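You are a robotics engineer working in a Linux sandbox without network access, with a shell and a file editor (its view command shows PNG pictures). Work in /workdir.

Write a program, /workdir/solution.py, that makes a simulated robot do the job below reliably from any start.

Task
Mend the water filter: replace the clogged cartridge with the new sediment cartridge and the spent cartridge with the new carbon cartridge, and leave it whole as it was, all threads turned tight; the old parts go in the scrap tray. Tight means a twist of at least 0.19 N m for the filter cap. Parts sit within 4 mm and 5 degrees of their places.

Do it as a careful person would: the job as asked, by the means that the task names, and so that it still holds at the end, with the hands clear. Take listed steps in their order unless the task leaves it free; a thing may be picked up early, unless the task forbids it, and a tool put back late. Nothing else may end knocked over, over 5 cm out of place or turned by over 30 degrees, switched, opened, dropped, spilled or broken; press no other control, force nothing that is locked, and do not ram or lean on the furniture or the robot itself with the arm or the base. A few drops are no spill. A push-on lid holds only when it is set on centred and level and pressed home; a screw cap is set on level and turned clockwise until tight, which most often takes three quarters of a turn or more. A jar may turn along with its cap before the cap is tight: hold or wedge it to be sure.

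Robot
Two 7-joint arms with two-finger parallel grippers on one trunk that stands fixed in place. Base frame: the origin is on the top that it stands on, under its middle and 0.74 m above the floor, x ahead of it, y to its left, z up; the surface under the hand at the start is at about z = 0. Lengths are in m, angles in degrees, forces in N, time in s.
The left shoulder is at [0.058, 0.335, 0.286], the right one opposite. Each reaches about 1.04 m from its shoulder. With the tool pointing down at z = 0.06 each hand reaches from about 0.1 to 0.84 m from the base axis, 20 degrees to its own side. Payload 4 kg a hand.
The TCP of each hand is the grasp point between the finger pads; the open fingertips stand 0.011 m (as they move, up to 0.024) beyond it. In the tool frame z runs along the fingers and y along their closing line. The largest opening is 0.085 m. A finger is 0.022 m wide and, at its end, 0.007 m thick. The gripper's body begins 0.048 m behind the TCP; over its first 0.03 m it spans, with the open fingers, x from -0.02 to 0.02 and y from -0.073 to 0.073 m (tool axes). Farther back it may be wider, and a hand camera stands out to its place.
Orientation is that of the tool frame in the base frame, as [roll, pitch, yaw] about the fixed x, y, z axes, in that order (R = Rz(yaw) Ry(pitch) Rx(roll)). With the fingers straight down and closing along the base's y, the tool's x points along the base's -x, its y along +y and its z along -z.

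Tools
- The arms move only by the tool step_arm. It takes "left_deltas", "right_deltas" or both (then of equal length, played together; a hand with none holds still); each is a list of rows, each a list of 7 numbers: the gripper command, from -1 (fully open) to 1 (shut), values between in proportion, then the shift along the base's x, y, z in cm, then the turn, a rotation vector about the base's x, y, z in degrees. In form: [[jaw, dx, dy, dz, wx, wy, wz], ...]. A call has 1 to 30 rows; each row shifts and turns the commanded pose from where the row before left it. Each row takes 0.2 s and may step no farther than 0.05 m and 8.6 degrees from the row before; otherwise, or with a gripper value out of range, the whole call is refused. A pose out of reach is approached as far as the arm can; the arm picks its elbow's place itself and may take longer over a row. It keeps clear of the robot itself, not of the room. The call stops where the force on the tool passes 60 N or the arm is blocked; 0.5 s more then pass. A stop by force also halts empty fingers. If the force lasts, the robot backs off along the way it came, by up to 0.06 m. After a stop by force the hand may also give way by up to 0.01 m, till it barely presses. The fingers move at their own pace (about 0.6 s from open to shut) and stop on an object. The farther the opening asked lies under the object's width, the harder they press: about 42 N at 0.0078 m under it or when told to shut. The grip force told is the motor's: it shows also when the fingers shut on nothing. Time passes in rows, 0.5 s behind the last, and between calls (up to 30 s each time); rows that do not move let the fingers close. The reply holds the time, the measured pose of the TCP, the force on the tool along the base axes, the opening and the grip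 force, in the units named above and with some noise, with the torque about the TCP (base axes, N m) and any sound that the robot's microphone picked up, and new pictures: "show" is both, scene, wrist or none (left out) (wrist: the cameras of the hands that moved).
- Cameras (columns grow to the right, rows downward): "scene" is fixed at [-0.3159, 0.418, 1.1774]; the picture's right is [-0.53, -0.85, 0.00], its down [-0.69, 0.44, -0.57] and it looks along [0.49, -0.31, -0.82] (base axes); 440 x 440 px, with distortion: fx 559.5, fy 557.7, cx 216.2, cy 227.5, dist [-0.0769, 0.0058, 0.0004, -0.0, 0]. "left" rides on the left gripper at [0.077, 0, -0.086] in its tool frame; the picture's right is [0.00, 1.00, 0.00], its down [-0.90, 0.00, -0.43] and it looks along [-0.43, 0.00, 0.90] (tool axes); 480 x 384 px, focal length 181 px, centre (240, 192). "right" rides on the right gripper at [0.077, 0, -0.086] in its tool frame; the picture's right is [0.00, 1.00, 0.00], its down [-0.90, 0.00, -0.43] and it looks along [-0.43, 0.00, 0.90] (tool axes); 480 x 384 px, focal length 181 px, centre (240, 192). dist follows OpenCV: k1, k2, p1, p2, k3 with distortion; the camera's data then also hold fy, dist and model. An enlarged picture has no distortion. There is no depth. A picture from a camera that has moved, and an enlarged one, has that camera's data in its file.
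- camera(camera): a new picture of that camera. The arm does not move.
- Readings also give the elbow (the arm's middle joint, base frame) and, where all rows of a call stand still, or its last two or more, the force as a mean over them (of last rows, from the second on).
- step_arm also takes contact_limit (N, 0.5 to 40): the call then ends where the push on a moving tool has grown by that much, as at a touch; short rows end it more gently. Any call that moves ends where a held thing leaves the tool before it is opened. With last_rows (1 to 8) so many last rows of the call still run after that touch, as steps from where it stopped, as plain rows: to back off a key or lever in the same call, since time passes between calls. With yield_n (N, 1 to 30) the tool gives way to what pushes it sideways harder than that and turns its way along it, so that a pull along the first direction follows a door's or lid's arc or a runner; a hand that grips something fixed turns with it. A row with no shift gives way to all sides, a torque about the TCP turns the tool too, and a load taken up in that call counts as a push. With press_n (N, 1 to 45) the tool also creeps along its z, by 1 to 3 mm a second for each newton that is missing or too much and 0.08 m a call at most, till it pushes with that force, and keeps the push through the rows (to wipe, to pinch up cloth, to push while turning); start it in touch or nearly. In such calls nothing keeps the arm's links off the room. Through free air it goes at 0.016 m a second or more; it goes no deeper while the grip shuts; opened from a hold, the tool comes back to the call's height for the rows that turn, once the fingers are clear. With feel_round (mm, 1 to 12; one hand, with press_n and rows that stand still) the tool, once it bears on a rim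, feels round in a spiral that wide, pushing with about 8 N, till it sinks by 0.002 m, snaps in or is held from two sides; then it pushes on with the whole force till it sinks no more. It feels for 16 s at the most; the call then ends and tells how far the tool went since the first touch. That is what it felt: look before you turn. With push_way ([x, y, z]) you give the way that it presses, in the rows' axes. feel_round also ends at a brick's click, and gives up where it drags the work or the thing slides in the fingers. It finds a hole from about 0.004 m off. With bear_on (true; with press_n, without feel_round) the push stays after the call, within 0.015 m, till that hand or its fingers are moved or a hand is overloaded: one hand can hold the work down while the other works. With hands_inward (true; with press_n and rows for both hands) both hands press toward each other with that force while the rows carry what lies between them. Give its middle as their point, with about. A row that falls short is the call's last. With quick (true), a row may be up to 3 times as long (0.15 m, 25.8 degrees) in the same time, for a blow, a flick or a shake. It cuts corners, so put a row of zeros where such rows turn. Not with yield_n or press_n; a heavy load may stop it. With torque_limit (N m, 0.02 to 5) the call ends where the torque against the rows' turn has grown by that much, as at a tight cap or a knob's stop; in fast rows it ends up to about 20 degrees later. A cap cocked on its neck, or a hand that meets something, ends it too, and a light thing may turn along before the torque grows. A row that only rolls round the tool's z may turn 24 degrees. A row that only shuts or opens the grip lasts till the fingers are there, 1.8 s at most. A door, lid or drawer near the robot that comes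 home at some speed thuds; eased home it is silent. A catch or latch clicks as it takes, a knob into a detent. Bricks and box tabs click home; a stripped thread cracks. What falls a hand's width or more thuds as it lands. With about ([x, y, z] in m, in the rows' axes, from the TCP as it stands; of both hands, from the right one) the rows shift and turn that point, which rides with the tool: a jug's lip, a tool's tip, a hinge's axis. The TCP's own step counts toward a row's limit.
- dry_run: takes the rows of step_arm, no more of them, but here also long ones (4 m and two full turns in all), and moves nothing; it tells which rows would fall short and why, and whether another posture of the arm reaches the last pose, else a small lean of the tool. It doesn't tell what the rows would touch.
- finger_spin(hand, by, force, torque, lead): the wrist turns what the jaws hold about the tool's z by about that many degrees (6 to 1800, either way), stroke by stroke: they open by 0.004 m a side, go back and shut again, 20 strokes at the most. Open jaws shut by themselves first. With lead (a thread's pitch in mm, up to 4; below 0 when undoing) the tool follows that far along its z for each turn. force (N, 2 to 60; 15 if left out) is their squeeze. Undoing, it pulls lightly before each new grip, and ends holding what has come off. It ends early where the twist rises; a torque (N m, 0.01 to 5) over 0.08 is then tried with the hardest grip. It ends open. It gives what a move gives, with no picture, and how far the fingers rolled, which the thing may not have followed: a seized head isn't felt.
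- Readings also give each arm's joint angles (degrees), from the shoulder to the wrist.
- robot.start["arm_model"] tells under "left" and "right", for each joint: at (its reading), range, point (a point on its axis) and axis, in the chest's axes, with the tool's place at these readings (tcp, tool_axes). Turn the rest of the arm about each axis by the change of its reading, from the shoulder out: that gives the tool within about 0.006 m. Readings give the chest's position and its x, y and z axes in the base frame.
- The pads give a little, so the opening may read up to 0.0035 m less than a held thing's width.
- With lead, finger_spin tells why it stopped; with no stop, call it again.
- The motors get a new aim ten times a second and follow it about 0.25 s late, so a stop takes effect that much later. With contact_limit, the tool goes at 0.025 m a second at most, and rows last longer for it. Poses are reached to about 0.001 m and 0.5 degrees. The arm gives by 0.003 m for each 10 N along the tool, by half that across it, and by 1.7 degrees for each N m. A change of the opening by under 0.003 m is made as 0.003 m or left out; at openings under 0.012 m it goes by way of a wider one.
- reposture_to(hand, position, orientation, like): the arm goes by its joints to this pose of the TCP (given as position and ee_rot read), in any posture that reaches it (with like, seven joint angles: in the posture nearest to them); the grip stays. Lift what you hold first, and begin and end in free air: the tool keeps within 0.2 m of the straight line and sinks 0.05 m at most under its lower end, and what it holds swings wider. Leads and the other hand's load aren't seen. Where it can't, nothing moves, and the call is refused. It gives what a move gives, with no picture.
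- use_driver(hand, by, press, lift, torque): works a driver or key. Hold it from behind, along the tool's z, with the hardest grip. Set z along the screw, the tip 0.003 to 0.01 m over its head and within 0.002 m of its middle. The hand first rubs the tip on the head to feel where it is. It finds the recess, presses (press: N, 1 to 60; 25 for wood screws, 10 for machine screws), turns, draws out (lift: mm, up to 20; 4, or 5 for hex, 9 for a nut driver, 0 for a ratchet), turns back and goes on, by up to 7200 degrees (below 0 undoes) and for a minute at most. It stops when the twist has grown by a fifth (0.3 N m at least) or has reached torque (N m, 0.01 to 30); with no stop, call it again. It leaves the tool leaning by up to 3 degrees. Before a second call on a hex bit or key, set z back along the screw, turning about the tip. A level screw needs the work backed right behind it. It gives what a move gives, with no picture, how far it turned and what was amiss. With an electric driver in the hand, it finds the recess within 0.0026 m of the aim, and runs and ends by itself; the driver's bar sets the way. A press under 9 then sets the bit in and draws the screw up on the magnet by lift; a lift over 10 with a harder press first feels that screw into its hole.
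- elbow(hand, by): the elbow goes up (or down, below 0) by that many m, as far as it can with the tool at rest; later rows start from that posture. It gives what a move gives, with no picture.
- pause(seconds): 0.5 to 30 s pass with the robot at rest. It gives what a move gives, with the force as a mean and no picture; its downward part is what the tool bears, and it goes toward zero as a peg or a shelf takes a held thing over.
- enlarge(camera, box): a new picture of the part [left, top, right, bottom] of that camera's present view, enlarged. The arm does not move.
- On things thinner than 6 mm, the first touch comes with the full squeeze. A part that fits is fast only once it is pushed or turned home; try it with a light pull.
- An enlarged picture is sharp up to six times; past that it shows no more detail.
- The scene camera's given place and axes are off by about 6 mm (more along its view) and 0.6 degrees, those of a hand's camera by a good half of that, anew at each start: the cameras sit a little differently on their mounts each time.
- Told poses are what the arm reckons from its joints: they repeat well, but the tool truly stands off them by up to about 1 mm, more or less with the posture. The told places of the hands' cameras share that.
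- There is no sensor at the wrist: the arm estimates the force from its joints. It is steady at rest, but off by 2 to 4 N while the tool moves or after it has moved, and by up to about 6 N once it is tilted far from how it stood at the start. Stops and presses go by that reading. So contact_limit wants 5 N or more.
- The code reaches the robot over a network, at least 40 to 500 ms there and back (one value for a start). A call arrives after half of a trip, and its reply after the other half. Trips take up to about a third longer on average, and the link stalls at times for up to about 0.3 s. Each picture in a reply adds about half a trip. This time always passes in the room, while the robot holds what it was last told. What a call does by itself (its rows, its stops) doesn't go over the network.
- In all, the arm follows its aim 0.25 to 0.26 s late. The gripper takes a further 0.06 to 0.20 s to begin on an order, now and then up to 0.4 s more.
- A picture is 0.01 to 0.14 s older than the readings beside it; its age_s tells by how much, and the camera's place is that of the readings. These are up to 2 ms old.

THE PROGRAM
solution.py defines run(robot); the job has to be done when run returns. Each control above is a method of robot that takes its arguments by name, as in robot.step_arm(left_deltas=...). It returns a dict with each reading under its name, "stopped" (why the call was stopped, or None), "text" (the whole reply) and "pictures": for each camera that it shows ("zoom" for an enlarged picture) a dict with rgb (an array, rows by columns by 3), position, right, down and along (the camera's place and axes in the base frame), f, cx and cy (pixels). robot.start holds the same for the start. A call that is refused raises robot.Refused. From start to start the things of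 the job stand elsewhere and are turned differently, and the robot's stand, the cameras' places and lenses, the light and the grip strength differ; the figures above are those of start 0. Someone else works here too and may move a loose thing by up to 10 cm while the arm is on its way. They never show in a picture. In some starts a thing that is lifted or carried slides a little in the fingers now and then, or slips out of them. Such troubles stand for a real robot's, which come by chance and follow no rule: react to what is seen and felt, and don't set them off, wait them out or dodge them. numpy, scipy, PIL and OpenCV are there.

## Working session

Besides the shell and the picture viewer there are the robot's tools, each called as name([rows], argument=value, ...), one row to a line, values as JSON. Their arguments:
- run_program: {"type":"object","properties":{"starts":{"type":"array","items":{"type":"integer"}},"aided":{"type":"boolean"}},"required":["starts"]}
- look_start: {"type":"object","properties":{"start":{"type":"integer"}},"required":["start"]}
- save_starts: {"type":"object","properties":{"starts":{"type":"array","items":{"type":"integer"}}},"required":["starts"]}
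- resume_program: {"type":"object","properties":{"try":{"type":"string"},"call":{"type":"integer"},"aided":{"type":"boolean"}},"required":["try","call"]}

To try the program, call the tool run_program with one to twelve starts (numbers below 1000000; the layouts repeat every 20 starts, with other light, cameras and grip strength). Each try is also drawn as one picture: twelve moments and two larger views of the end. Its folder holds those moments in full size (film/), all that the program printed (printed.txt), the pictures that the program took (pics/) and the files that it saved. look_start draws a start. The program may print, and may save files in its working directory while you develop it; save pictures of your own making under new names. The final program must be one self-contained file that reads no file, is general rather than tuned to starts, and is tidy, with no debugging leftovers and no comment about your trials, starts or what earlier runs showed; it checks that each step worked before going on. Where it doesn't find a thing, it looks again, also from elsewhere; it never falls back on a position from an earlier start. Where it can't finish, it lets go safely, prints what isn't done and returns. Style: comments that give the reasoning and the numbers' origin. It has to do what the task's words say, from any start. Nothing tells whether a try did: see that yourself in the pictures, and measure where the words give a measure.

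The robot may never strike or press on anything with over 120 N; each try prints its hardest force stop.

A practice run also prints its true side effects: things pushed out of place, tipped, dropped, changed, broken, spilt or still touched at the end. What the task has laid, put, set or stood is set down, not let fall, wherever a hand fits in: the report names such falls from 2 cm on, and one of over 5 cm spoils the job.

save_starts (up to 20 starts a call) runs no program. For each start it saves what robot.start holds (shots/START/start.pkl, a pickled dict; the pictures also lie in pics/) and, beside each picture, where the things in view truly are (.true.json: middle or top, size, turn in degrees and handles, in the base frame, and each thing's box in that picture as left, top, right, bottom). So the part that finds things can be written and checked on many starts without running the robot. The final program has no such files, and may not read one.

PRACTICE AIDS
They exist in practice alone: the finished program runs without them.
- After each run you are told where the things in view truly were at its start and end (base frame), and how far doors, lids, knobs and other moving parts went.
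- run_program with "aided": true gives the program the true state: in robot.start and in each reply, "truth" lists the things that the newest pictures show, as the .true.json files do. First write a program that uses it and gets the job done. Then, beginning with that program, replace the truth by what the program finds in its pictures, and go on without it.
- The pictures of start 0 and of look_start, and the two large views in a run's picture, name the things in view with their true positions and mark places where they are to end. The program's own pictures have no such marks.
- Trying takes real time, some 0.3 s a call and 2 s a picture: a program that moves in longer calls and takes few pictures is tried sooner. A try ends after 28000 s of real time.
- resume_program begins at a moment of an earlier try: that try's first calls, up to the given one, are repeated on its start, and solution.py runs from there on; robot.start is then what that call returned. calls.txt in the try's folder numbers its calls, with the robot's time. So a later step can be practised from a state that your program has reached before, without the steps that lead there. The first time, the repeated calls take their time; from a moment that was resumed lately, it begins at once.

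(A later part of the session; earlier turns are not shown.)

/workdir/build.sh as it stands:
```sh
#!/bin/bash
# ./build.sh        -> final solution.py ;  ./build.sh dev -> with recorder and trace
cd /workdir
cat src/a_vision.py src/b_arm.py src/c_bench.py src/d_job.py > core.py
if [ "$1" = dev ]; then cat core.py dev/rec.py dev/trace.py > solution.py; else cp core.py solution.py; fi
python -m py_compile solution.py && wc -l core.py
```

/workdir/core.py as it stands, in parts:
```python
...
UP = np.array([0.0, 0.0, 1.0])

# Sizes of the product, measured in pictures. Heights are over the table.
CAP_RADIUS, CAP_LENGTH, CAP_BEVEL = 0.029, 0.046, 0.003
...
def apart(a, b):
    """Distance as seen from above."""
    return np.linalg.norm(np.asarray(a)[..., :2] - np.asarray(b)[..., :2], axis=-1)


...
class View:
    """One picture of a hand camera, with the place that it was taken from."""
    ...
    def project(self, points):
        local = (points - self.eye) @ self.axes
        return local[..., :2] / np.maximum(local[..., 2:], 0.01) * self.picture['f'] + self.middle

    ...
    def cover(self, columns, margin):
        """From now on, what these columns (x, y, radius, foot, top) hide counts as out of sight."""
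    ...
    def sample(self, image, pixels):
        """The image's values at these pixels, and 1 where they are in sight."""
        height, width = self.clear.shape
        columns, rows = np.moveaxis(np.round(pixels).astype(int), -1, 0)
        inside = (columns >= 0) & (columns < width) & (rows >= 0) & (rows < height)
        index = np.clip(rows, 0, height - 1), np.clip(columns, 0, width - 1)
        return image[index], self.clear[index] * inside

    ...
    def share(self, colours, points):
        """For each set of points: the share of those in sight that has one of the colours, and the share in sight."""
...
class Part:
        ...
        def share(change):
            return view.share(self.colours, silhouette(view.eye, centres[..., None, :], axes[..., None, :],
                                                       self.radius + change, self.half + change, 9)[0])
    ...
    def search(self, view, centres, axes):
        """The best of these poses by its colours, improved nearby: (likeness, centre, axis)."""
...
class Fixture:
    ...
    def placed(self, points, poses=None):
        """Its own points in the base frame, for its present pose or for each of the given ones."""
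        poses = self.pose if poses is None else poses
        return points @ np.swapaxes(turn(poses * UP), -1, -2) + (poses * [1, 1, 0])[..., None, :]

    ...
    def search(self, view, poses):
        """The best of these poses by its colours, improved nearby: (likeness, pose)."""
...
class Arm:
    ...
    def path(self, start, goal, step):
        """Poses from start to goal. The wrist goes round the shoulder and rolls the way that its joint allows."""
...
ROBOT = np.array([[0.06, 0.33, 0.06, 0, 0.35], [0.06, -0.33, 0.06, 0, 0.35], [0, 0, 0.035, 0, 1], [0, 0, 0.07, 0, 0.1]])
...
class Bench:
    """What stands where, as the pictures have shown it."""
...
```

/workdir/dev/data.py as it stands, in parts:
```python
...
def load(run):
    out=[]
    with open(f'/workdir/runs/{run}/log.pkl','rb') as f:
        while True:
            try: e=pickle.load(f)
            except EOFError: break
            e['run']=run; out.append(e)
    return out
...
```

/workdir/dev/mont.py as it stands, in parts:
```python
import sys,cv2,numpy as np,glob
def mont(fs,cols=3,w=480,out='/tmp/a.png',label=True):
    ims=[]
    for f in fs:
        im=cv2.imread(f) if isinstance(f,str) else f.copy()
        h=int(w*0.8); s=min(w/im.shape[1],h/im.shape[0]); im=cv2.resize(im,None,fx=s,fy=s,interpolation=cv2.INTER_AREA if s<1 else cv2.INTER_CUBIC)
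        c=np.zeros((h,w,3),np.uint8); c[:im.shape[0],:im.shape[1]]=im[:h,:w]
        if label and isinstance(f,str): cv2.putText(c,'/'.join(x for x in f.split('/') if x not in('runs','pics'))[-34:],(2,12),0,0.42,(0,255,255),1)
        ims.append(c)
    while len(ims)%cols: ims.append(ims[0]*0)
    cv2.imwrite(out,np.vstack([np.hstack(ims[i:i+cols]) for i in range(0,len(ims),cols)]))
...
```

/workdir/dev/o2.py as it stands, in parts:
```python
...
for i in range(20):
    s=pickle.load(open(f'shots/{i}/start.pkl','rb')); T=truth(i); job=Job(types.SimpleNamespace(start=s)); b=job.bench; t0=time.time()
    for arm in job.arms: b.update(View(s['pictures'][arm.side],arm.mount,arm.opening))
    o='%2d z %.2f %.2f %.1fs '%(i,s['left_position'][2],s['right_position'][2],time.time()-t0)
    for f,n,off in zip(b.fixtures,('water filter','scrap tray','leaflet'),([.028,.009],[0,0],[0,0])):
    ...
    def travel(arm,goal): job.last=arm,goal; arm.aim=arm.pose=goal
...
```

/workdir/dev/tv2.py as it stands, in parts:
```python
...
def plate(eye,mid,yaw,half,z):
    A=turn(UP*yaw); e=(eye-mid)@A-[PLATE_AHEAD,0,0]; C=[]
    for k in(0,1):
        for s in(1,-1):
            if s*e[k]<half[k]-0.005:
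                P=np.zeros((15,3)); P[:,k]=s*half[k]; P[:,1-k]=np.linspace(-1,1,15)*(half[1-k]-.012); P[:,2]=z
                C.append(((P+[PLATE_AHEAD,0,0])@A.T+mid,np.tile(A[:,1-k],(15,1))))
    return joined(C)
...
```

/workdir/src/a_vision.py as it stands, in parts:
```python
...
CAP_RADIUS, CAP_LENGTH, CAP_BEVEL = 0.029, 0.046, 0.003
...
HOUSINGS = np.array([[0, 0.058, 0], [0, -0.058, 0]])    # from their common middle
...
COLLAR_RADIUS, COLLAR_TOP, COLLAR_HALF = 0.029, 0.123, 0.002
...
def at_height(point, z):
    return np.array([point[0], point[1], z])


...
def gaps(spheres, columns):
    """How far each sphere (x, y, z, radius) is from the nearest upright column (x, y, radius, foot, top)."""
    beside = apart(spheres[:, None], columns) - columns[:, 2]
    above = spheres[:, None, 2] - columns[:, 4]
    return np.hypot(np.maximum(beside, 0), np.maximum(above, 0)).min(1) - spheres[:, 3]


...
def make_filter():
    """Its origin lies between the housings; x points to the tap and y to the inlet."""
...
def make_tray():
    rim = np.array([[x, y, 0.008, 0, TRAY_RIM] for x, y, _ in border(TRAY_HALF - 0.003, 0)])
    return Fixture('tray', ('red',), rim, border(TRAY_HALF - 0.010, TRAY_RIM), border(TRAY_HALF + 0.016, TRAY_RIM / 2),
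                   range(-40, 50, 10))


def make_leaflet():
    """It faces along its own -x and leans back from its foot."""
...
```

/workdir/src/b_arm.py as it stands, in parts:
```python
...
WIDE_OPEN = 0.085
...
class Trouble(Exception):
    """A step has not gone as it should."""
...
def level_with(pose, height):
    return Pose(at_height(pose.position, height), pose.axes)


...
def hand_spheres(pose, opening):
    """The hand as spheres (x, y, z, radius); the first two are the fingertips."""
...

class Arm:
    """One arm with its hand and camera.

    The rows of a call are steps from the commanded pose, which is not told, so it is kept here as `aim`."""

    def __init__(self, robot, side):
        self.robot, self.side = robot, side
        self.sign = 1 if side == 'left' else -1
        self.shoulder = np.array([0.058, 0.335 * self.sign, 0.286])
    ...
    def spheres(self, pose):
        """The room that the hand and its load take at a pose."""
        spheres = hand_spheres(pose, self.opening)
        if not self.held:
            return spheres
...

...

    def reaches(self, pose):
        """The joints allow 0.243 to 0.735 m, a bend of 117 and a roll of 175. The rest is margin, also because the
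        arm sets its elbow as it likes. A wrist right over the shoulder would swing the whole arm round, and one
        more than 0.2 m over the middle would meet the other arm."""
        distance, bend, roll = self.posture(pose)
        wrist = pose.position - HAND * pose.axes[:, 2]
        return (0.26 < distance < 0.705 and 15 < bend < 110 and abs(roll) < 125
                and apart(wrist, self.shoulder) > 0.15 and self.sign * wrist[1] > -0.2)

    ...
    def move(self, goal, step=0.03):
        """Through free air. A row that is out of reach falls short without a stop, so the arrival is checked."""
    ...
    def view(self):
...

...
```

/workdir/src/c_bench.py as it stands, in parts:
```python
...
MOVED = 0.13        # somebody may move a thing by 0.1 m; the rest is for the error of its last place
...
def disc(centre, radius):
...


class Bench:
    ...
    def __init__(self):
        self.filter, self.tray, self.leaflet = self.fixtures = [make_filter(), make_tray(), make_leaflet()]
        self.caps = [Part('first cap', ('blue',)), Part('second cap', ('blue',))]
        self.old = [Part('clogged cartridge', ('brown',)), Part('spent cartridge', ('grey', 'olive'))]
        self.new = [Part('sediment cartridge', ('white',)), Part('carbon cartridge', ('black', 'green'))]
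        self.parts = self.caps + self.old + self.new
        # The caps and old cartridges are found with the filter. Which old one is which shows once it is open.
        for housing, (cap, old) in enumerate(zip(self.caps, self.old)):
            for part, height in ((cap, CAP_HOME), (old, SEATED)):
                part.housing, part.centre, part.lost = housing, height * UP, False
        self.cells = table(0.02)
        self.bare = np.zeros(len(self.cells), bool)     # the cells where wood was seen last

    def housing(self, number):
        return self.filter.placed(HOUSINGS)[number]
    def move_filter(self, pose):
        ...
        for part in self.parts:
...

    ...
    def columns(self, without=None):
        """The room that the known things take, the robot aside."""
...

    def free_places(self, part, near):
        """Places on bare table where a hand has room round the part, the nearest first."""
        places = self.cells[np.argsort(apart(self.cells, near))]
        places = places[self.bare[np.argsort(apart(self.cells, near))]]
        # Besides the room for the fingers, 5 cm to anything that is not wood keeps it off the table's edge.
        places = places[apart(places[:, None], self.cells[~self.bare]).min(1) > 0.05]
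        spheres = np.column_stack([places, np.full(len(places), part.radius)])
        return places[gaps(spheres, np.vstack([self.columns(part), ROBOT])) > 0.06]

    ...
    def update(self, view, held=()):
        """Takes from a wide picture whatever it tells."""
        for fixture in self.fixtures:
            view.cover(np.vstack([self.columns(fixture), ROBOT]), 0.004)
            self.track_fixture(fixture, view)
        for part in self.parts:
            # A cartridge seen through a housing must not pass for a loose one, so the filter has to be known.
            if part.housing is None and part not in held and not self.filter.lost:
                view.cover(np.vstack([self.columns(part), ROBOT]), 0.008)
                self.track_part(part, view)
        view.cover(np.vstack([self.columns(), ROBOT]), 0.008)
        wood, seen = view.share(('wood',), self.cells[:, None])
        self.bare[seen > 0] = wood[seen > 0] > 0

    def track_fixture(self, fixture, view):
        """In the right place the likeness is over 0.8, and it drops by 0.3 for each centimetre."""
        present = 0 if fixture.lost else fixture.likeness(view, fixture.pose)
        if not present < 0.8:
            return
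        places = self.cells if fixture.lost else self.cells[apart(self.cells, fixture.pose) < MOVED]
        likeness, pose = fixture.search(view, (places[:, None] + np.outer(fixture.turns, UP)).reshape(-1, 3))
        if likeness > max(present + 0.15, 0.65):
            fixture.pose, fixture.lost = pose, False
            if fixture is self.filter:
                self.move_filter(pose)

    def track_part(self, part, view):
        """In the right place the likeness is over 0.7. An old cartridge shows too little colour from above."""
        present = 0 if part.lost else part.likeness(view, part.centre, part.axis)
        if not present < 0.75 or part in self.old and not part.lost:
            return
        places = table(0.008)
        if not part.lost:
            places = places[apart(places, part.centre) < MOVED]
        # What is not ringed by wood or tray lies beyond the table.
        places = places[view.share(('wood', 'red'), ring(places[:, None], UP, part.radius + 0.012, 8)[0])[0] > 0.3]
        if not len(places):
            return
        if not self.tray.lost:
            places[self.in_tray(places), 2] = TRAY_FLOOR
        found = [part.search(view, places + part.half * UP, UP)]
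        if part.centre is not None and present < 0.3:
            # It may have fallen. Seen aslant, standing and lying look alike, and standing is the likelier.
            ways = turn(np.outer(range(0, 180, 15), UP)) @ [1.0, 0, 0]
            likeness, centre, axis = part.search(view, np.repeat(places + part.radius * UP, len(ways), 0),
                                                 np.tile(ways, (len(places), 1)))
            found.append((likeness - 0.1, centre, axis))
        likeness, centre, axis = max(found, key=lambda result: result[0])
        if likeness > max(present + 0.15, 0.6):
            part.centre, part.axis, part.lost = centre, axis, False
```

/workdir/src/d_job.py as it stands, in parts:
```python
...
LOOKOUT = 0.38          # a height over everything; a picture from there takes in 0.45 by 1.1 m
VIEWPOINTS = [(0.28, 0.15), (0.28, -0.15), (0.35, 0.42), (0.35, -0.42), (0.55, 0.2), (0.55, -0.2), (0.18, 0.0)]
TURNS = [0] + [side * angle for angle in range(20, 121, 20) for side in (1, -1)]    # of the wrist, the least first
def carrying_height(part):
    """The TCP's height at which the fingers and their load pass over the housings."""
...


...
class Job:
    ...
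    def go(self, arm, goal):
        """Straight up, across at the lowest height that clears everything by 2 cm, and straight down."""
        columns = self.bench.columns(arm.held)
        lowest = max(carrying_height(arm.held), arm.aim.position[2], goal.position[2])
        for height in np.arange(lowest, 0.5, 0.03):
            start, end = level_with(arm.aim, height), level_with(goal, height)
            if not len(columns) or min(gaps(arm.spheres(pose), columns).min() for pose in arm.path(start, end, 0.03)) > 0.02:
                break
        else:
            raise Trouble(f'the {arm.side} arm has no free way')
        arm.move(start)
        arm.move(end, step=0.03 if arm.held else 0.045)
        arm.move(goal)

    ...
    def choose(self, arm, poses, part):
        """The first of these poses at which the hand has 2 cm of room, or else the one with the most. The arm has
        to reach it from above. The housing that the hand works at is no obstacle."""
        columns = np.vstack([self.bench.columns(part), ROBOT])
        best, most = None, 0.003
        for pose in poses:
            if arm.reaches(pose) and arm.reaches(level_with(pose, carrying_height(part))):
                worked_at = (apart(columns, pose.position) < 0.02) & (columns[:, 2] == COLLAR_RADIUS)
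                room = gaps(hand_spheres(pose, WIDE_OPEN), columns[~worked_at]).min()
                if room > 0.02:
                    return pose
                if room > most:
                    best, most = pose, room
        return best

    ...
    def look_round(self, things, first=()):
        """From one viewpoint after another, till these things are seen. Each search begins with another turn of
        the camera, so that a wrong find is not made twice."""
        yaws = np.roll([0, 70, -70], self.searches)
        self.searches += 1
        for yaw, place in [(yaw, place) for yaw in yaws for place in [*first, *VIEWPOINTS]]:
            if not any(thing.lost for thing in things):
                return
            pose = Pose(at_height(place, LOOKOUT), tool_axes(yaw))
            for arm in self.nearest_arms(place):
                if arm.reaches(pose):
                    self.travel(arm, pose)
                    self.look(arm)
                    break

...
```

```bash
cd /workdir && cut -c1-260 runs/012_start0/trace.txt | head -32; echo; cut -c1-260 runs/012_start12/trace.txt | head -24
```

```text
   0.0 #0 ===== find the things
   0.0 #0   TRACK filter None -> [  0.379   0.688 -88.   ]  cpu 0.4
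   0.0 #0   TRACK leaflet None -> [0.5452 0.0391 4.8276]  cpu 0.4
   0.0 #0   TRACK carbon cartridge None -> [0.328  0.2393 0.0625] (array([0., 0., 1.]), 'err [-4.0, 18.3, -0.5] tilt 0') cpu 0.2
   0.0 #0 look_round 
   0.0 #0 park right
   2.0 #1      step_arm r [0.4411, -0.1316, 0.3805] [179.9, 0.2, 180.0] F [0.9, -0.6, 0.3] Tz -0.12 op 0.0853 [0, 20, -41, 73, 13, 91, 141]  
   8.6 #2      step_arm r [0.2993, -0.5802, 0.3804] [-179.8, -0.1, -45.3] F [1.4, -0.1, -0.5] Tz 0.04 op 0.0853 [-36, 4, 11, 89, -1, 87, 2]  
   9.5 #3      elbow r [0.2997, -0.58, 0.3803] [-179.8, 0.0, -45.2] F [1.3, 0.0, -0.5] Tz 0.05 op 0.0853 [-36, 4, 11, 89, -1, 87, 2]  
  10.8 #4      step_arm l [0.4725, 0.2667, 0.3802] [180.0, 0.0, 180.0] F [-0.3, 2.5, -1.3] Tz 0.1 op 0.0853 [-26, 21, -53, 75, 17, 92, 156]  
  16.2 #5      step_arm l [0.2793, 0.1502, 0.3799] [-179.9, -0.3, 0.2] F [-0.2, -0.5, 0.6] Tz 0.09 op 0.0853 [-4, -4, -39, 96, -2, 87, -35]  
  16.2 #6   TRACK tray None -> [ 0.2466 -0.2934  0.4   ]  cpu 0.2
  16.2 #6   TRACK sediment cartridge None -> [0.246  0.2655 0.0625] (array([0., 0., 1.]), 'err [-5.0, 0.5, -0.5] tilt 0') cpu 0.2
  16.2 #6   TRACK carbon cartridge [0.328  0.2393 0.0625] -> [0.324  0.2253 0.0625] (array([0., 0., 1.]), 'err [-8.0, 4.3, -0.5] tilt 0') cpu 0.2
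  16.2 #6 ===== calibrate the right camera
  16.2 #6 calibrate right
  16.2 #6 park left
  20.0 #7      step_arm l [0.2997, 0.5804, 0.38] [180.0, 0.2, 45.4] F [-0.6, -0.5, -0.1] Tz 0.1 op 0.0853 [-42, 4, 4, 88, 0, 87, 2]  
  20.9 #8      elbow l [0.2999, 0.5801, 0.3801] [180.0, 0.2, 45.3] F [-0.5, -0.5, 0.0] Tz 0.1 op 0.0853 [-42, 4, 4, 88, 0, 87, 2]  
  25.6 #9      step_arm r [0.6196, -0.3486, 0.4311] [-178.2, -4.7, 35.2] F [-35.0, 5.7, -26.8] Tz 1.63 op 0.0853 [-7, 38, -10, 30, 2, 110, 36] stopped in row 20 (right hand): the arm was blocked (hand on something outside); the commanded pose is now the measur
  25.6 #9 !!!!! TROUBLE the right arm was stopped: stopped in row 20 (right hand): the arm was blocked (hand on something outside); the commanded pose is now the measured one
  25.6 #9 back_off 
  26.4 #10      step_arm r [0.6105, -0.363, 0.4229] [-176.9, -1.0, 32.5] F [-0.6, -0.8, 0.5] Tz -0.28 op 0.0853 [-8, 40, -9, 28, 3, 114, 34]  
  26.4 #10 calibrate right
  26.4 #10 park left
  27.6 #11      step_arm r [0.6256, -0.3429, 0.4423] [-179.9, -6.3, 37.6] F [-32.3, -14.9, -14.0] Tz 0.33 op 0.0853 [-7, 38, -10, 29, 3, 109, 37]  
  29.5 #12      step_arm r [0.4917, -0.2227, 0.4221] [-177.8, -1.7, 54.4] F [0.9, -1.7, 2.2] Tz -0.02 op 0.0853 [2, 20, -15, 62, 2, 99, 38]  
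  31.9 #13      step_arm r [0.5689, -0.0745, 0.4231] [-178.3, -1.6, 79.9] F [1.7, -0.9, 1.5] Tz 0.03 op 0.0853 [25, 44, -4, 19, 0, 118, 53]  
  31.9 #13 !!!!! TROUBLE the right arm did not reach its goal
  31.9 #13 back_off 
  32.7 #14      step_arm r [0.5689, -0.0748, 0.4232] [-178.3, -1.6, 79.9] F [1.7, -1.0, 1.5] Tz 0.01 op 0.0853 [24, 44, -4, 19, 0, 118, 53]  
  32.7 #14 calibrate right

   0.0 #0 ===== find the things
   0.0 #0   TRACK filter None -> [ 0.594  0.237 75.   ]  cpu 0.4
   0.0 #0   TRACK carbon cartridge None -> [0.352  0.2454 0.0625] (array([0., 0., 1.]), 'err [0.0, 0.4, -0.5] tilt 0') cpu 0.4
   0.0 #0   TRACK tray None -> [ 0.2943 -0.2442 -0.5152]  cpu 0.2
   0.0 #0   TRACK leaflet None -> [ 0.5648  0.0996 -7.2   ]  cpu 0.2
   0.0 #0   TRACK sediment cartridge None -> [ 0.368  -0.0563  0.0625] (array([0., 0., 1.]), 'err [281.0, -279.3, -0.5] tilt 0') cpu 0.2
   0.0 #0 look_round 
   0.0 #0 ===== calibrate the right camera
   0.0 #0 calibrate right
   0.0 #0 park left
   2.1 #1      step_arm l [0.5102, 0.4072, 0.3798] [179.9, 0.0, 179.8] F [1.9, 0.0, -0.5] Tz -0.12 op 0.0851 [27, 28, 65, 70, -25, 96, -148]  
   6.5 #2      step_arm l [0.2995, 0.5803, 0.3802] [179.9, 0.0, 45.5] F [3.1, -1.3, -0.2] Tz -0.01 op 0.0851 [-6, 4, 45, 90, -3, 87, 6]  
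   7.6 #3      elbow l [0.2998, 0.5803, 0.3801] [-180.0, 0.1, 45.6] F [3.1, -1.2, -0.2] Tz -0.02 op 0.0851 [-6, 5, 45, 90, -3, 87, 5]  
   9.7 #4      step_arm r [0.5129, 0.0781, 0.3833] [179.9, 0.2, 165.6] F [-0.4, -1.4, 0.8] Tz -0.07 op 0.0851 [42, 52, -2, 10, 2, 118, 124]  
  10.7 #5      step_arm r [0.513, 0.0814, 0.3822] [179.6, 0.2, 165.4] F [0.0, -0.9, -0.4] Tz 0.05 op 0.0851 [42, 52, -2, 9, 2, 118, 123]  
  10.7 #5 !!!!! TROUBLE the right arm did not reach its goal
  10.7 #5 back_off 
  11.7 #6      step_arm r [0.5131, 0.0815, 0.3821] [179.6, 0.2, 165.4] F [-0.6, -0.7, -0.3] Tz 0.03 op 0.0851 [42, 52, -2, 9, 2, 118, 123]  
  11.7 #6 calibrate right
  11.7 #6 park left
  12.7 #7      step_arm r [0.5132, 0.0849, 0.3817] [179.2, 0.4, 164.9] F [0.6, -0.2, -0.4] Tz -0.07 op 0.0851 [42, 52, -2, 10, 2, 117, 122]  
  13.7 #8      step_arm r [0.5135, 0.0877, 0.3803] [179.2, 0.4, 164.9] F [0.5, 0.3, -0.9] Tz -0.05 op 0.0851 [42, 53, -2, 8, 2, 118, 122]  
  13.7 #8 !!!!! TROUBLE the right arm did not reach its goal
  13.7 #8 back_off 
```

View /workdir/runs/012_start0/film.png

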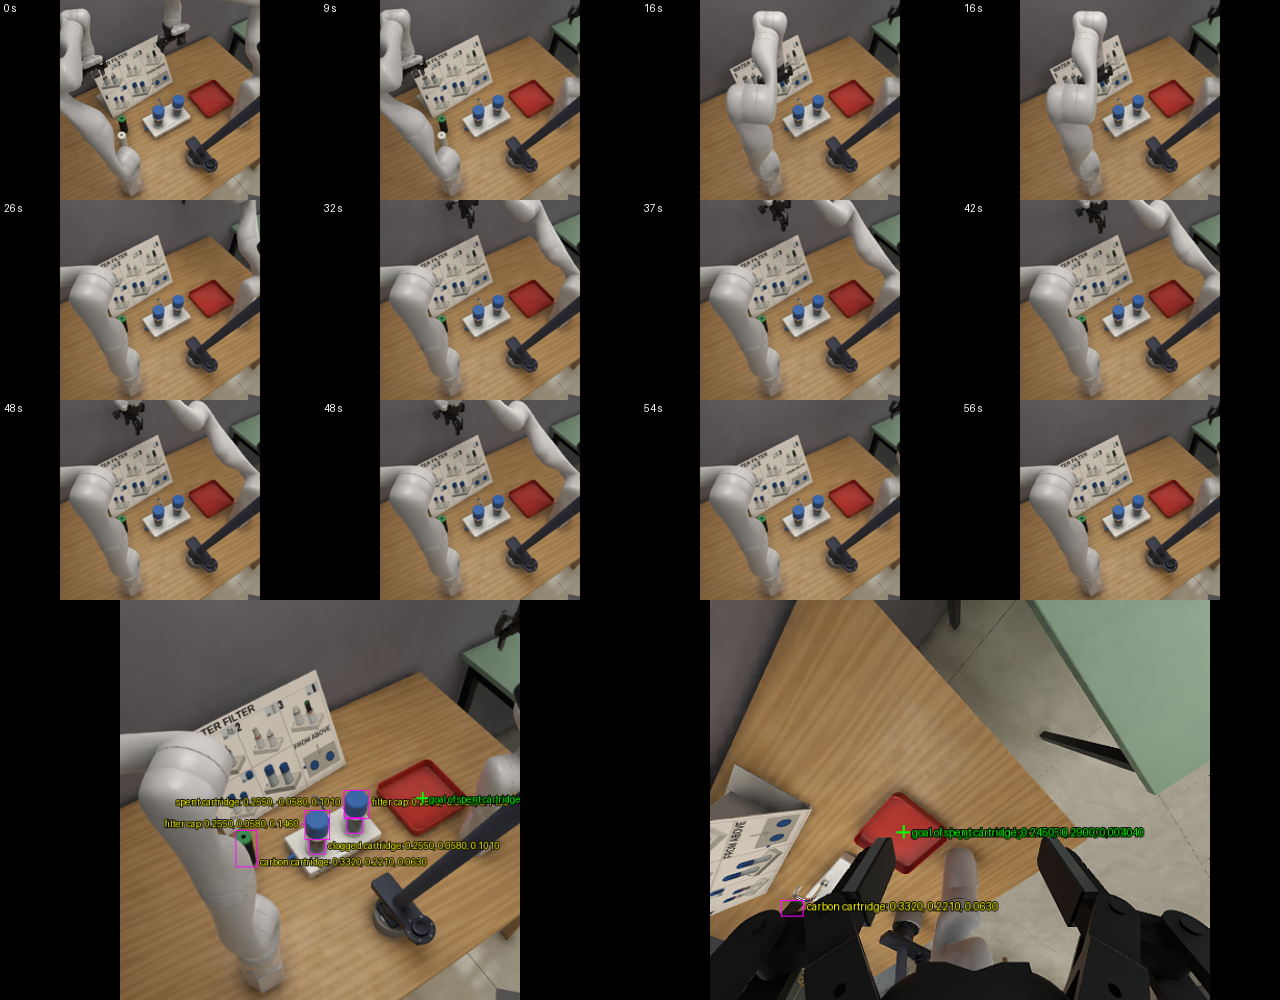

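```bash
cd /workdir && cat > dev/o3.py <<'E'
import sys; sys.path[:0]=['.','dev']
from core import *; from mont import mont
import pickle
ims=[]
for i in range(20):
    s=pickle.load(open(f'shots/{i}/start.pkl','rb'))
    X,Y=np.meshgrid(np.arange(1.0,-0.1,-0.005),np.arange(0.95,-0.95,-0.005),indexing='ij'); P=np.stack([X,Y,0*X],-1)
    im=np.zeros(X.shape+(3,),np.uint8); wood=np.zeros(X.shape,bool)
    for side in('right','left'):
        v=View(s['pictures'][side],np.zeros(6),.085); v.clear[:]=1
        c,seen=v.sample(v.picture['rgb'],v.project(P)); m=(seen>0)&((Y>0)==(side=='left'))|(seen>0)&(im.sum(-1)==0); im[m]=c[m][...,::-1]
        wood|=v.share(('wood',),P[...,None,:])[0]>0
    rows=wood.sum(1)>20; cols=wood.sum(0)>20
    print(i,'x max %.2f  y %.2f %.2f'%(X[rows,0].max(),Y[0,cols].min(),Y[0,cols].max()))
    cv2.putText(im,str(i),(2,16),0,.6,(0,255,255),2)
    for x in(.6,.7,.8): cv2.line(im,(0,int((1-x)/.005)),(12,int((1-x)/.005)),(0,0,255))
    ims.append(im)
cv2.imwrite('/tmp/a.png',np.vstack([np.hstack(ims[k:k+4]) for k in range(0,20,4)]))
mont([f'shots/{i}/pics/000_scene.png' for i in range(20)],5,320,'/tmp/b.png')
E
python dev/o3.py
```

```text
0 x max 0.69  y -0.66 0.64
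1 x max 0.79  y -0.69 0.58
2 x max 0.74  y -0.59 0.69
3 x max 0.73  y -0.60 0.69
4 x max 0.67  y -0.70 0.58
5 x max 0.68  y -0.65 0.64
6 x max 0.74  y -0.70 0.59
7 x max 0.78  y -0.60 0.70
8 x max 0.79  y -0.65 0.65
9 x max 0.73  y -0.60 0.70
10 x max 0.78  y -0.75 0.54
11 x max 0.78  y -0.65 0.64
12 x max 0.74  y -0.61 0.70
13 x max 0.78  y -0.65 0.64
14 x max 0.73  y -0.69 0.59
15 x max 0.73  y -0.59 0.70
16 x max 0.74  y -0.60 0.70
17 x max 0.73  y -0.60 0.69
18 x max 0.67  y -0.54 0.74
19 x max 0.77  y -0.75 0.53
```

View /tmp/a.png

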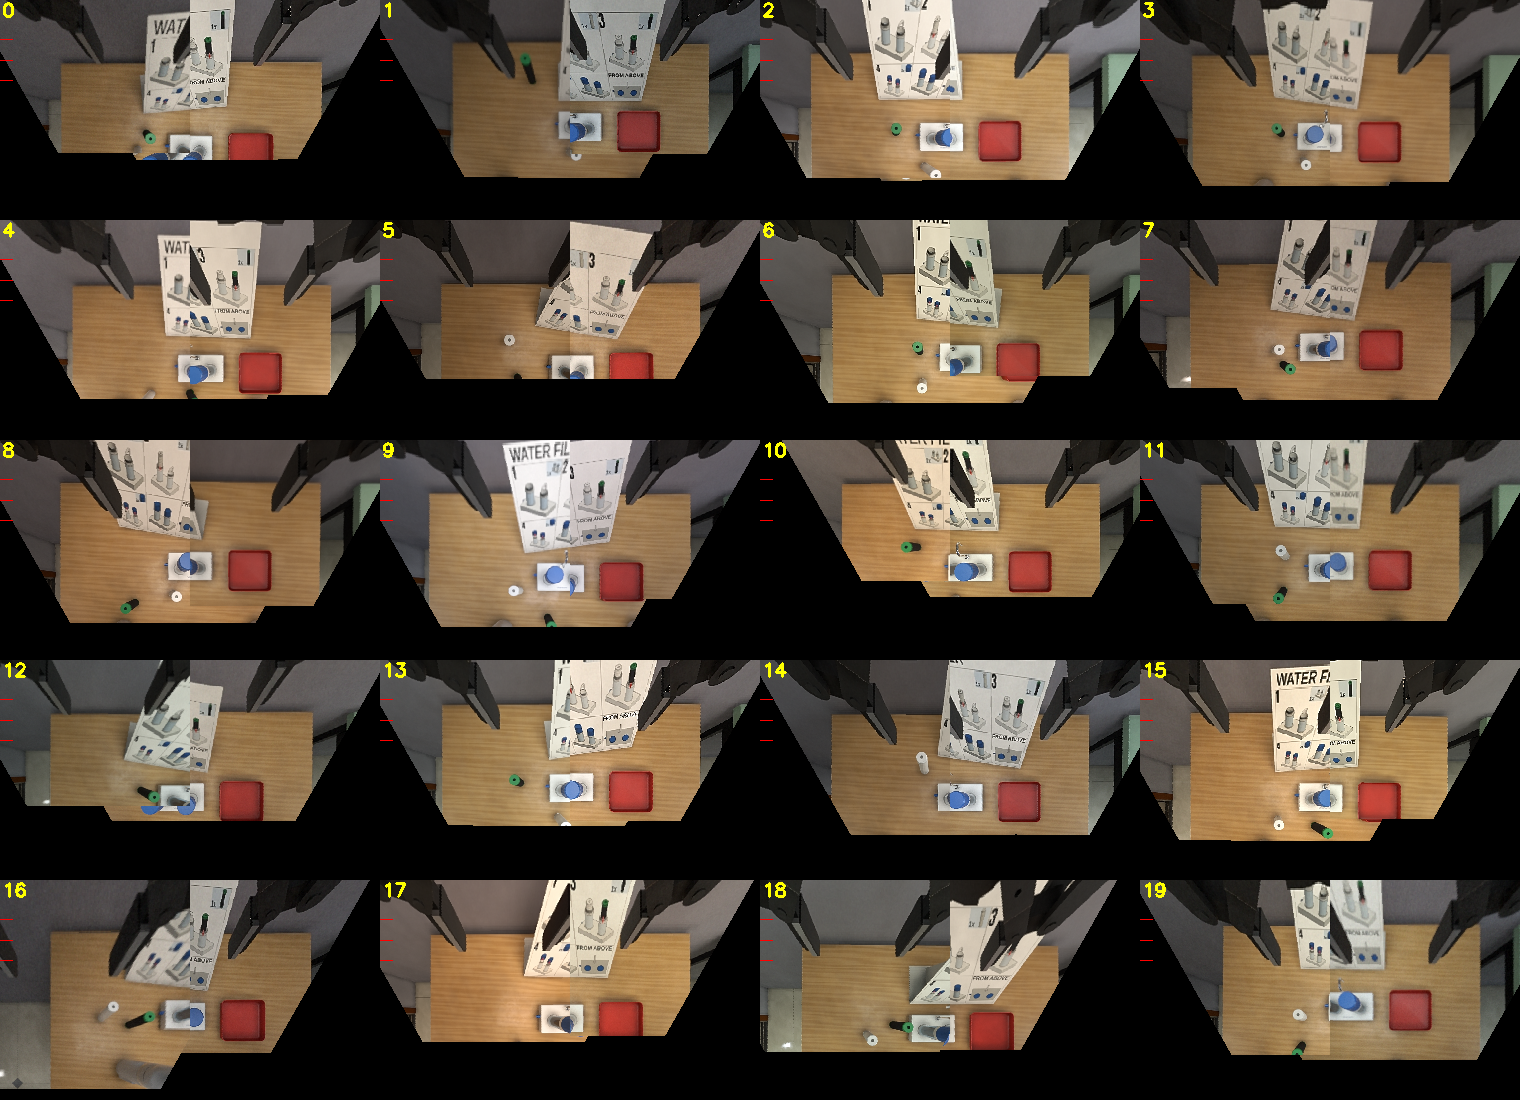

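View /tmp/b.png

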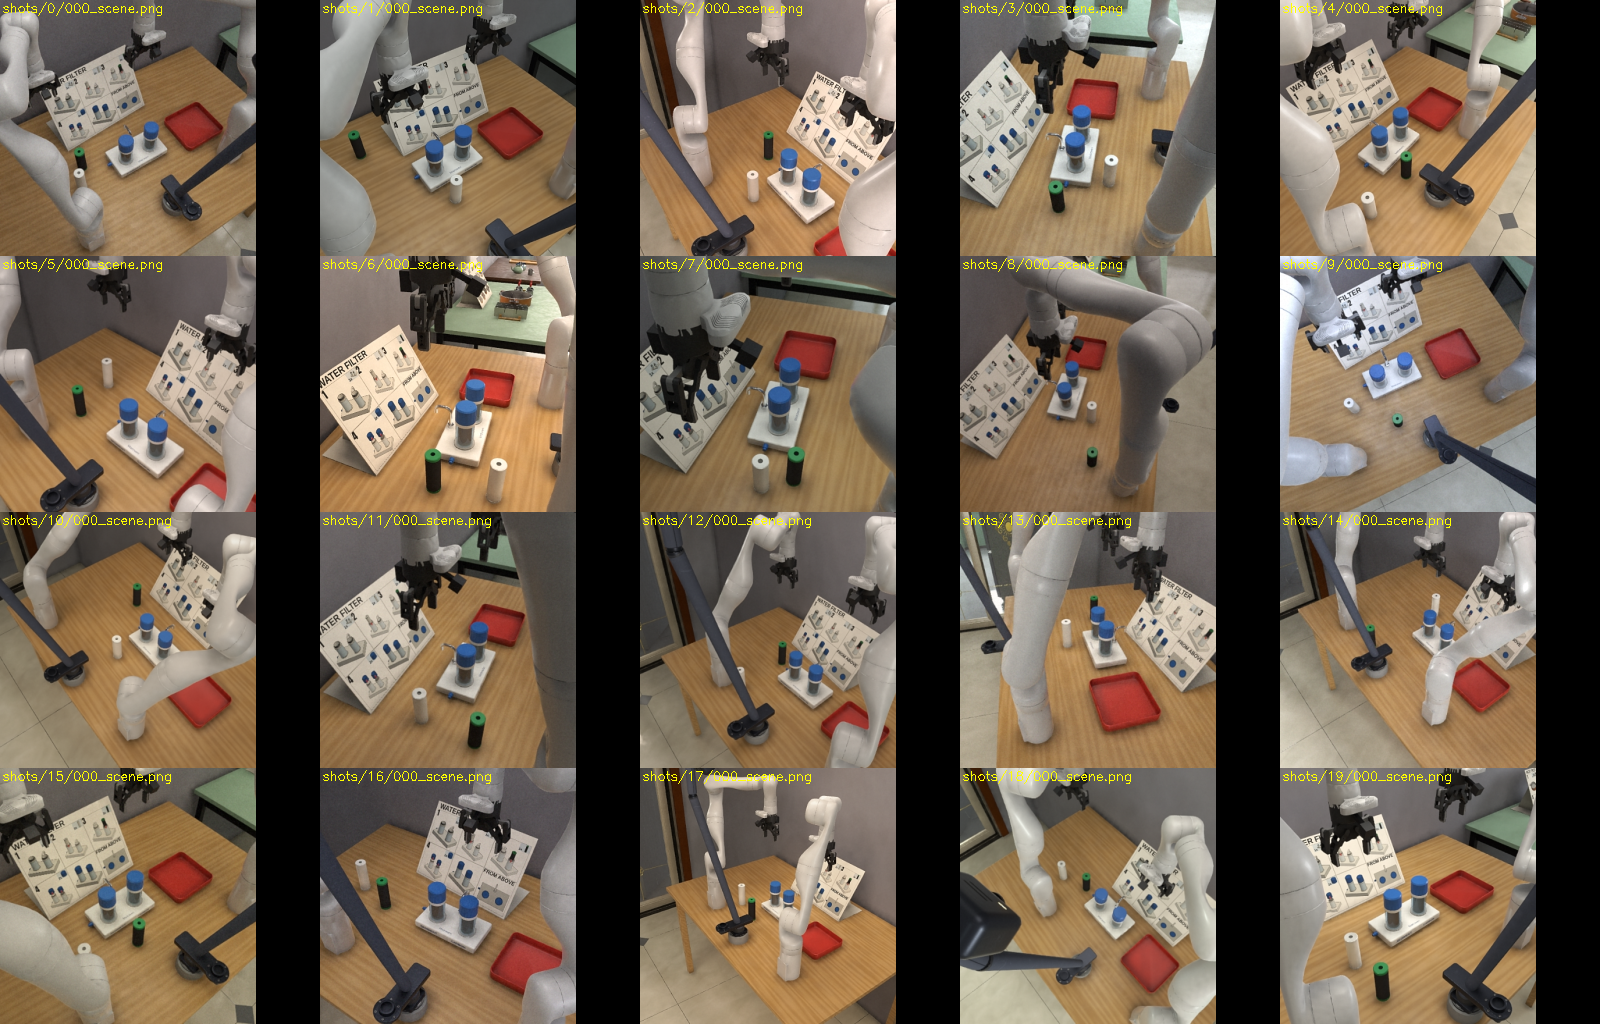

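```bash
cd /workdir && cat > dev/o4.py <<'E'
import sys; sys.path[:0]=['.','dev']
from core import *; from data import *
import pickle,time,json,glob,types
np.set_printoptions(precision=3,suppress=True,linewidth=170)
def truth(i):
    T={}
    for f in glob.glob(f'/workdir/shots/{i}/pics/*.true.json'):
        for t in json.load(open(f))['things']:
            if 'centre' in t: T[t['name']]=t
    return T
R={n:[] for n in('filter','tray','leaflet')}
def test(v,T,tag):
    b=Bench(); v.cover(ROBOT,0.004)
    for f,n,off in zip(b.fixtures,('water filter','scrap tray','leaflet'),([.028,.009],[0,0],[0,0])):
        poses=(b.cells[:,None]+np.outer(f.turns,UP)).reshape(-1,3); c=np.array(T[n]['centre'][:2])-off
        for true in(1,0):
            sc,p=f.search(v,poses[(apart(poses,c)<0.06)==true])
            if sc>0.5:
                w,so=v.share(('wood',),f.placed(f.outside,p)); i_,si=v.share(f.colours,f.placed(f.inside,p))
                R[f.name].append((apart(p,c)<0.03,sc,w,si,so,apart(p,c),tag))
for i in range(20):
    s=pickle.load(open(f'shots/{i}/start.pkl','rb')); T=truth(i)
    for side in('left','right'): test(View(s['pictures'][side],np.zeros(6),.085),T,f'{i}{side[0]}')
for i in (1,4,5,6):
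    T=truth(i)
    for k,e in enumerate(load(f'010_start{i}')):
        if not e['zoom'] and e['cam']!='scene' and k>2 and k%2: test(View(pic(e),np.zeros(6),e['read'][e['cam']+'_opening']),T,f'{i}:{k}')
for n,r in R.items():
    t=np.array([x[1:5] for x in r if x[0]]); print(n,'true',len(t),'pct 0/5/25/50 of score,wood,seen,seen_out\n',np.percentile(t,[0,5,25,50],axis=0))
    for x in sorted([x for x in r if not x[0]],key=lambda x:-x[1])[:14]: print('   false',np.array(x[1:6]),x[6])
E
python dev/o4.py
```

```text
filter true 125 pct 0/5/25/50 of score,wood,seen,seen_out
 [[0.576 0.59  0.611 0.614]
 [0.686 0.667 0.667 0.641]
 [0.769 0.735 0.917 0.841]
 [0.809 0.795 1.    1.   ]]
   false [0.881 0.424 1.    0.75  0.682] 5:31
   false [0.849 0.607 0.639 0.636 0.699] 0l
   false [0.846 0.4   0.639 0.682 0.745] 6l
   false [0.839 0.806 0.694 0.705 0.247] 14l
   false [0.839 0.774 0.639 0.705 0.269] 17l
   false [0.825 0.607 0.806 0.636 0.688] 5:39
   false [0.821 0.821 0.806 0.636 0.252] 1:3
   false [0.821 0.821 0.639 0.636 0.255] 1:17
   false [0.812 0.75  0.667 0.727 0.242] 10r
   false [0.812 0.719 0.861 0.727 0.303] 19r
   false [0.806 0.793 0.944 0.659 0.242] 1:13
   false [0.788 0.727 0.722 0.75  0.24 ] 2r
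   false [0.786 0.786 0.917 0.636 0.282] 1:39
   false [0.781 0.727 0.722 0.75  0.19 ] 1l
tray true 55 pct 0/5/25/50 of score,wood,seen,seen_out
 [[0.636 0.692 0.611 0.615]
 [0.769 0.775 0.631 0.635]
 [0.891 0.875 0.764 0.692]
 [1.    1.    1.    0.865]]
   false [0.819 0.562 0.639 0.615 0.062] 5:75
   false [0.75  0.667 0.667 0.692 0.036] 6l
   false [0.639 1.    1.    0.712 0.041] 17r
   false [0.634 0.706 0.694 0.654 0.045] 10r
   false [0.627 0.676 0.639 0.654 0.065] 4:23
   false [0.619 0.688 0.639 0.615 0.06 ] 5:23
   false [0.611 0.657 0.639 0.673 0.065] 5:39
   false [0.597 0.73  0.694 0.712 0.04 ] 1l
   false [0.59  0.951 1.    0.788 0.041] 6r
   false [0.589 0.714 0.667 0.673 0.041] 4:31
   false [0.583 0.865 1.    0.712 0.068] 5r
   false [0.578 0.686 0.611 0.673 0.082] 8l
   false [0.578 0.686 0.611 0.673 0.082] 5:29
   false [0.578 0.686 0.611 0.673 0.089] 6:29
leaflet true 72 pct 0/5/25/50 of score,wood,seen,seen_out
 [[0.522 0.478 0.622 0.622]
 [0.698 0.756 0.622 0.622]
 [1.    0.96  0.649 0.676]
 [1.    1.    0.811 0.784]]
   false [0.918 0.87  0.703 0.622 0.053] 4:47
   false [0.918 0.913 0.703 0.622 0.052] 4:47
   false [0.88  0.84  0.649 0.676 0.054] 5:29
   false [0.875 0.792 0.622 0.649 0.044] 1:19
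   false [0.875 0.792 0.649 0.649 0.063] 4:7
   false [0.875 0.75  0.622 0.649 0.061] 5:39
   false [0.87  0.92  0.622 0.676 0.261] 6:61
   false [0.846 0.792 0.622 0.649 0.065] 4:39
   false [0.837 0.875 0.622 0.649 0.064] 3l
   false [0.833 1.    0.595 0.649 0.037] 8l
   false [0.833 0.917 0.649 0.649 0.053] 11l
   false [0.833 1.    0.649 0.622 0.045] 1:27
   false [0.832 0.957 0.649 0.622 0.048] 4:27
   false [0.826 0.87  0.622 0.622 0.071] 17l
```

```bash
cd /workdir && python - <<'E'
p='src/c_bench.py'; s=open(p).read()
s=s.replace('''        self.filter, self.tray, self.leaflet = self.fixtures = [make_filter(), make_tray(), make_leaflet()]
''','''        # The leaflet comes first: until it is known, a corner of it looks like the filter's plate.
        self.leaflet, self.filter, self.tray = self.fixtures = [make_leaflet(), make_filter(), make_tray()]
''')
s=s.replace('''# the cells where wood was seen last
''','''# the cells where wood was seen last
        self.far_edge = 0.0     # how far ahead the table has been seen to go; beyond it there may be a wall
''')
s=s.replace('''        self.bare[seen > 0] = wood[seen > 0] > 0
''','''        self.bare[seen > 0] = wood[seen > 0] > 0
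        if self.bare.sum() > 3:     # one or two cells may be strays
            self.far_edge = max(self.far_edge, np.sort(self.cells[self.bare, 0])[-3])
''')
a=s.index('    def track_fixture'); b=s.index('    def track_part')
s=s[:a]+'''    def track_fixture(self, fixture, view):
        """In the right place the likeness is about 0.8 or more, and it drops by 0.3 for each centimetre."""
        present = 0 if fixture.lost else fixture.likeness(view, fixture.pose)
        if not present < 0.55:
            return
        places = self.cells if fixture.lost else self.cells[apart(self.cells, fixture.pose) < MOVED]
        likeness, pose = fixture.search(view, (places[:, None] + np.outer(fixture.turns, UP)).reshape(-1, 3))
        if likeness < max(present + 0.25, 0.65):
            return
        if fixture is not self.filter:
            fixture.pose, fixture.lost = pose, False
        elif not fixture.lost or self.is_filter(view, pose):
            self.move_filter(pose)

    def is_filter(self, view, pose):
        """A white patch is taken for the filter if it has the caps that are on, or lies near where the filter was."""
        feet = self.filter.placed(HOUSINGS, pose)
        tops = [disc(at_height(feet[cap.housing], cap.centre[2] + cap.half / 2), CAP_RADIUS / 2)
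                for cap in self.caps if cap.housing is not None and not cap.lost]
        if not tops:
            return apart(pose, self.filter.pose) < MOVED
        return np.min(view.share(('blue',), np.array(tops))) > 0.7

'''+s[b:]
s=s.replace('''        places = self.cells[np.argsort(apart(self.cells, near))]
        places = places[self.bare[np.argsort(apart(self.cells, near))]]
''','''        places = self.cells[self.bare]
        places = places[np.argsort(apart(places, near))]
''')
open(p,'w').write(s)

p='src/b_arm.py'; s=open(p).read()
s=s.replace("    def reaches(self, pose):","    def reaches(self, pose, most_roll=125):")
s=s.replace("abs(roll) < 125","abs(roll) < most_roll")
s=s.replace('''class Arm:''','''def foremost(spheres):
    return np.max(spheres[:, 0] + spheres[:, 3])


class Arm:''')
open(p,'w').write(s)

p='src/d_job.py'; s=open(p).read()
a=s.index('        columns = self.bench.columns(arm.held)\n        lowest'); b=s.index('        arm.move(start)')
s=s[:a]+'''        columns = np.vstack([self.bench.columns(arm.held), TABLE_TOP])
        edge = max(self.bench.far_edge, foremost(arm.spheres(arm.aim)) + 0.01)
        lowest = max(carrying_height(arm.held), arm.aim.position[2], goal.position[2])
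        for height in np.arange(lowest, 0.5, 0.03):
            start, end = level_with(arm.aim, height), level_with(goal, height)
            swept = np.vstack([arm.spheres(pose) for pose in arm.path(start, end, 0.03)])
            if arm.reaches(end, most_roll=160) and foremost(swept) < edge and gaps(swept, columns).min() > 0.02:
                break
        else:
            raise Trouble(f'the {arm.side} arm has no free way')
'''+s[b:]
s=s.replace('''            if arm.reaches(pose) and arm.reaches(level_with(pose, carrying_height(part))):
                worked_at = (apart(columns, pose.position) < 0.02) & (columns[:, 2] == COLLAR_RADIUS)
                room = gaps(hand_spheres(pose, WIDE_OPEN), columns[~worked_at]).min()
''','''            if arm.reaches(pose) and arm.reaches(level_with(pose, max(pose.position[2], carrying_height(part)))):
                worked_at = (apart(columns, pose.position) < 0.02) & (columns[:, 2] == COLLAR_RADIUS)
                hand = hand_spheres(pose, WIDE_OPEN)
                room = min(gaps(hand, columns[~worked_at]).min(), self.bench.far_edge - foremost(hand))
''')
s=s.replace('''                if arm.reaches(pose):
                    self.travel(arm, pose)
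''','''                if self.choose(arm, [pose], None):
                    self.travel(arm, pose)
''')
s=s.replace("(0.55, 0.2), (0.55, -0.2)","(0.5, 0.2), (0.5, -0.2)")
s=s.replace("self.bench.columns(arm.held), TABLE_TOP])","self.bench.columns(arm.held), ROBOT[-1:]])")
open(p,'w').write(s)

p='dev/o2.py'; s=open(p).read()
s=s.replace("zip(b.fixtures,","zip((b.filter,b.tray,b.leaflet),").replace("o='%2d z %.2f %.2f %.1fs '%(i,s['left_position'][2],s['right_position'][2],time.time()-t0)","o='%2d edge %.2f '%(i,b.far_edge)")
open(p,'w').write(s)
E
./build.sh dev && python dev/o2.py
```

```text
1321 core.py
 0 edge 0.68 f -- t -- l  4 s -- c -- | se l t   0 l10 >   0 | ca l t   0 l 0 >   0 | cl r t   0 l 0 >   0 | sp r t   0 l 0 >   0 
 1 edge 0.78 f 12 t 11 l  5 s  7 c 16 | se l t   0 l 0 >   0 | ca l t   0 l 0 >   0 | cl r t   0 l 0 >   0 | sp r t   0 l 0 >   0 
 2 edge 0.72 f 10 t  2 l  4 s  4 c  6 | se l t   0 l 0 >   0 | ca l t   0 l 0 >   0 | cl r t   0 l 0 >   0 | sp r t   0 l 0 >   0 
 3 edge 0.72 f 10 t  9 l  5 s 11 c  7 | se l t   0 l 0 >   0 | ca l t   0 l 0 >   0 | cl r t   0 l 0 >   0 | sp r t   0 l 0 >   0 
 4 edge 0.66 f  3 t  5 l  5 s  4 c  7 | se l t   0 l20 >  20 | ca r t -20 l 0 >   0 | cl r t   0 l 0 >   0 | sp r t   0 l 0 >   0 
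 5 edge 0.68 f -- t -- l 10 s -- c -- | se l t   0 l 0 >   0 | ca l t   0 l10 >   0 | cl r t   0 l 0 >   0 | sp r t   0 l 0 >   0 
 6 edge 0.72 f  7 t 10 l  5 s  9 c 896 | se l t   0 l 0 >   0 | ca l t   0 l 0 >   0 | cl r t   0 l 0 >   0 | sp r t   0 l 0 >   0 
 7 edge 0.78 f  7 t  1 l  1 s  4 c  4 | se l t   0 l 0 >   0 | ca l t   0 l 0 >   0 | cl r t   0 l 0 >   0 | sp r t   0 l 0 >   0 
 8 edge 0.78 f  4 t 11 l 66 s  5 c  3 | se l t   0 l 0 >   0 | ca l t   0 l20 >  40 | cl r t   0 l 0 >   0 | sp r t   0 l 0 >   0 
 9 edge 0.70 f  4 t  3 l  2 s  1 c  6 | se l t   0 l10 >   0 | ca l t   0 l 0 >   0 | cl r t   0 l 0 >   0 | sp r t   0 l 0 >   0 
10 edge 0.78 f  4 t  1 l  2 s -- c -- | se r t   0 l 0 >   0 | ca r t 120 l20 >   0 | cl r t   0 l 0 >   0 | sp r t   0 l 0 >   0 
11 edge 0.78 f  2 t  4 l  5 s  3 c  8 | se l t   0 l 0 >   0 | ca l t   0 l 0 >   0 | cl r t   0 l 0 >   0 | sp r t   0 l 0 >   0 
12 edge 0.74 f -- t  4 l  5 s -- c -- | se l t   0 l30 >   0 | ca l t   0 l 0 >   0 | cl r t   0 l 0 >   0 | sp r t   0 l 0 >   0 
13 edge 0.76 f 12 t  1 l 15 s 11 c  3 | se l t   0 l 0 >   0 | ca l t   0 l 0 >   0 | cl r t   0 l 0 >   0 | sp r t   0 l 0 >   0 
14 edge 0.72 f  3 t  3 l  2 s  2 c -- | se l t   0 l 0 >   0 | ca l t  40 l10 >   0 | cl r t   0 l 0 >   0 | sp r t   0 l 0 >   0 
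15 edge 0.72 f  5 t 11 l  4 s  1 c  6 | se l t   0 l10 >   0 | ca l t   0 l 0 >   0 | cl r t   0 l 0 >   0 | sp r t   0 l 0 >   0 
16 edge 0.74 f  9 t  6 l  5 s -- c  6 | se l t   0 l 0 >   0 | ca l t   0 l 0 >   0 | cl r t   0 l 0 >   0 | sp r t   0 l 0 >   0 
17 edge 0.72 f  7 t  4 l  7 s -- c -- | se l t   0 l20 >   0 | ca l t   0 l 0 >   0 | cl r t   0 l 0 >   0 | sp r t   0 l 0 >   0 
18 edge 0.66 f 11 t  9 l 43 s -- c 17 | se l t   0 l10 >   0 | ca l t   0 l 0 >   0 | cl r t   0 l 0 >   0 | sp r t   0 l 0 >   0 
19 edge 0.76 f  5 t  2 l 14 s  6 c  5 | se l t   0 l 0 >   0 | ca l t   0 l 0 >   0 | cl r t   0 l 0 >   0 | sp r t   0 l 0 >   0 
```

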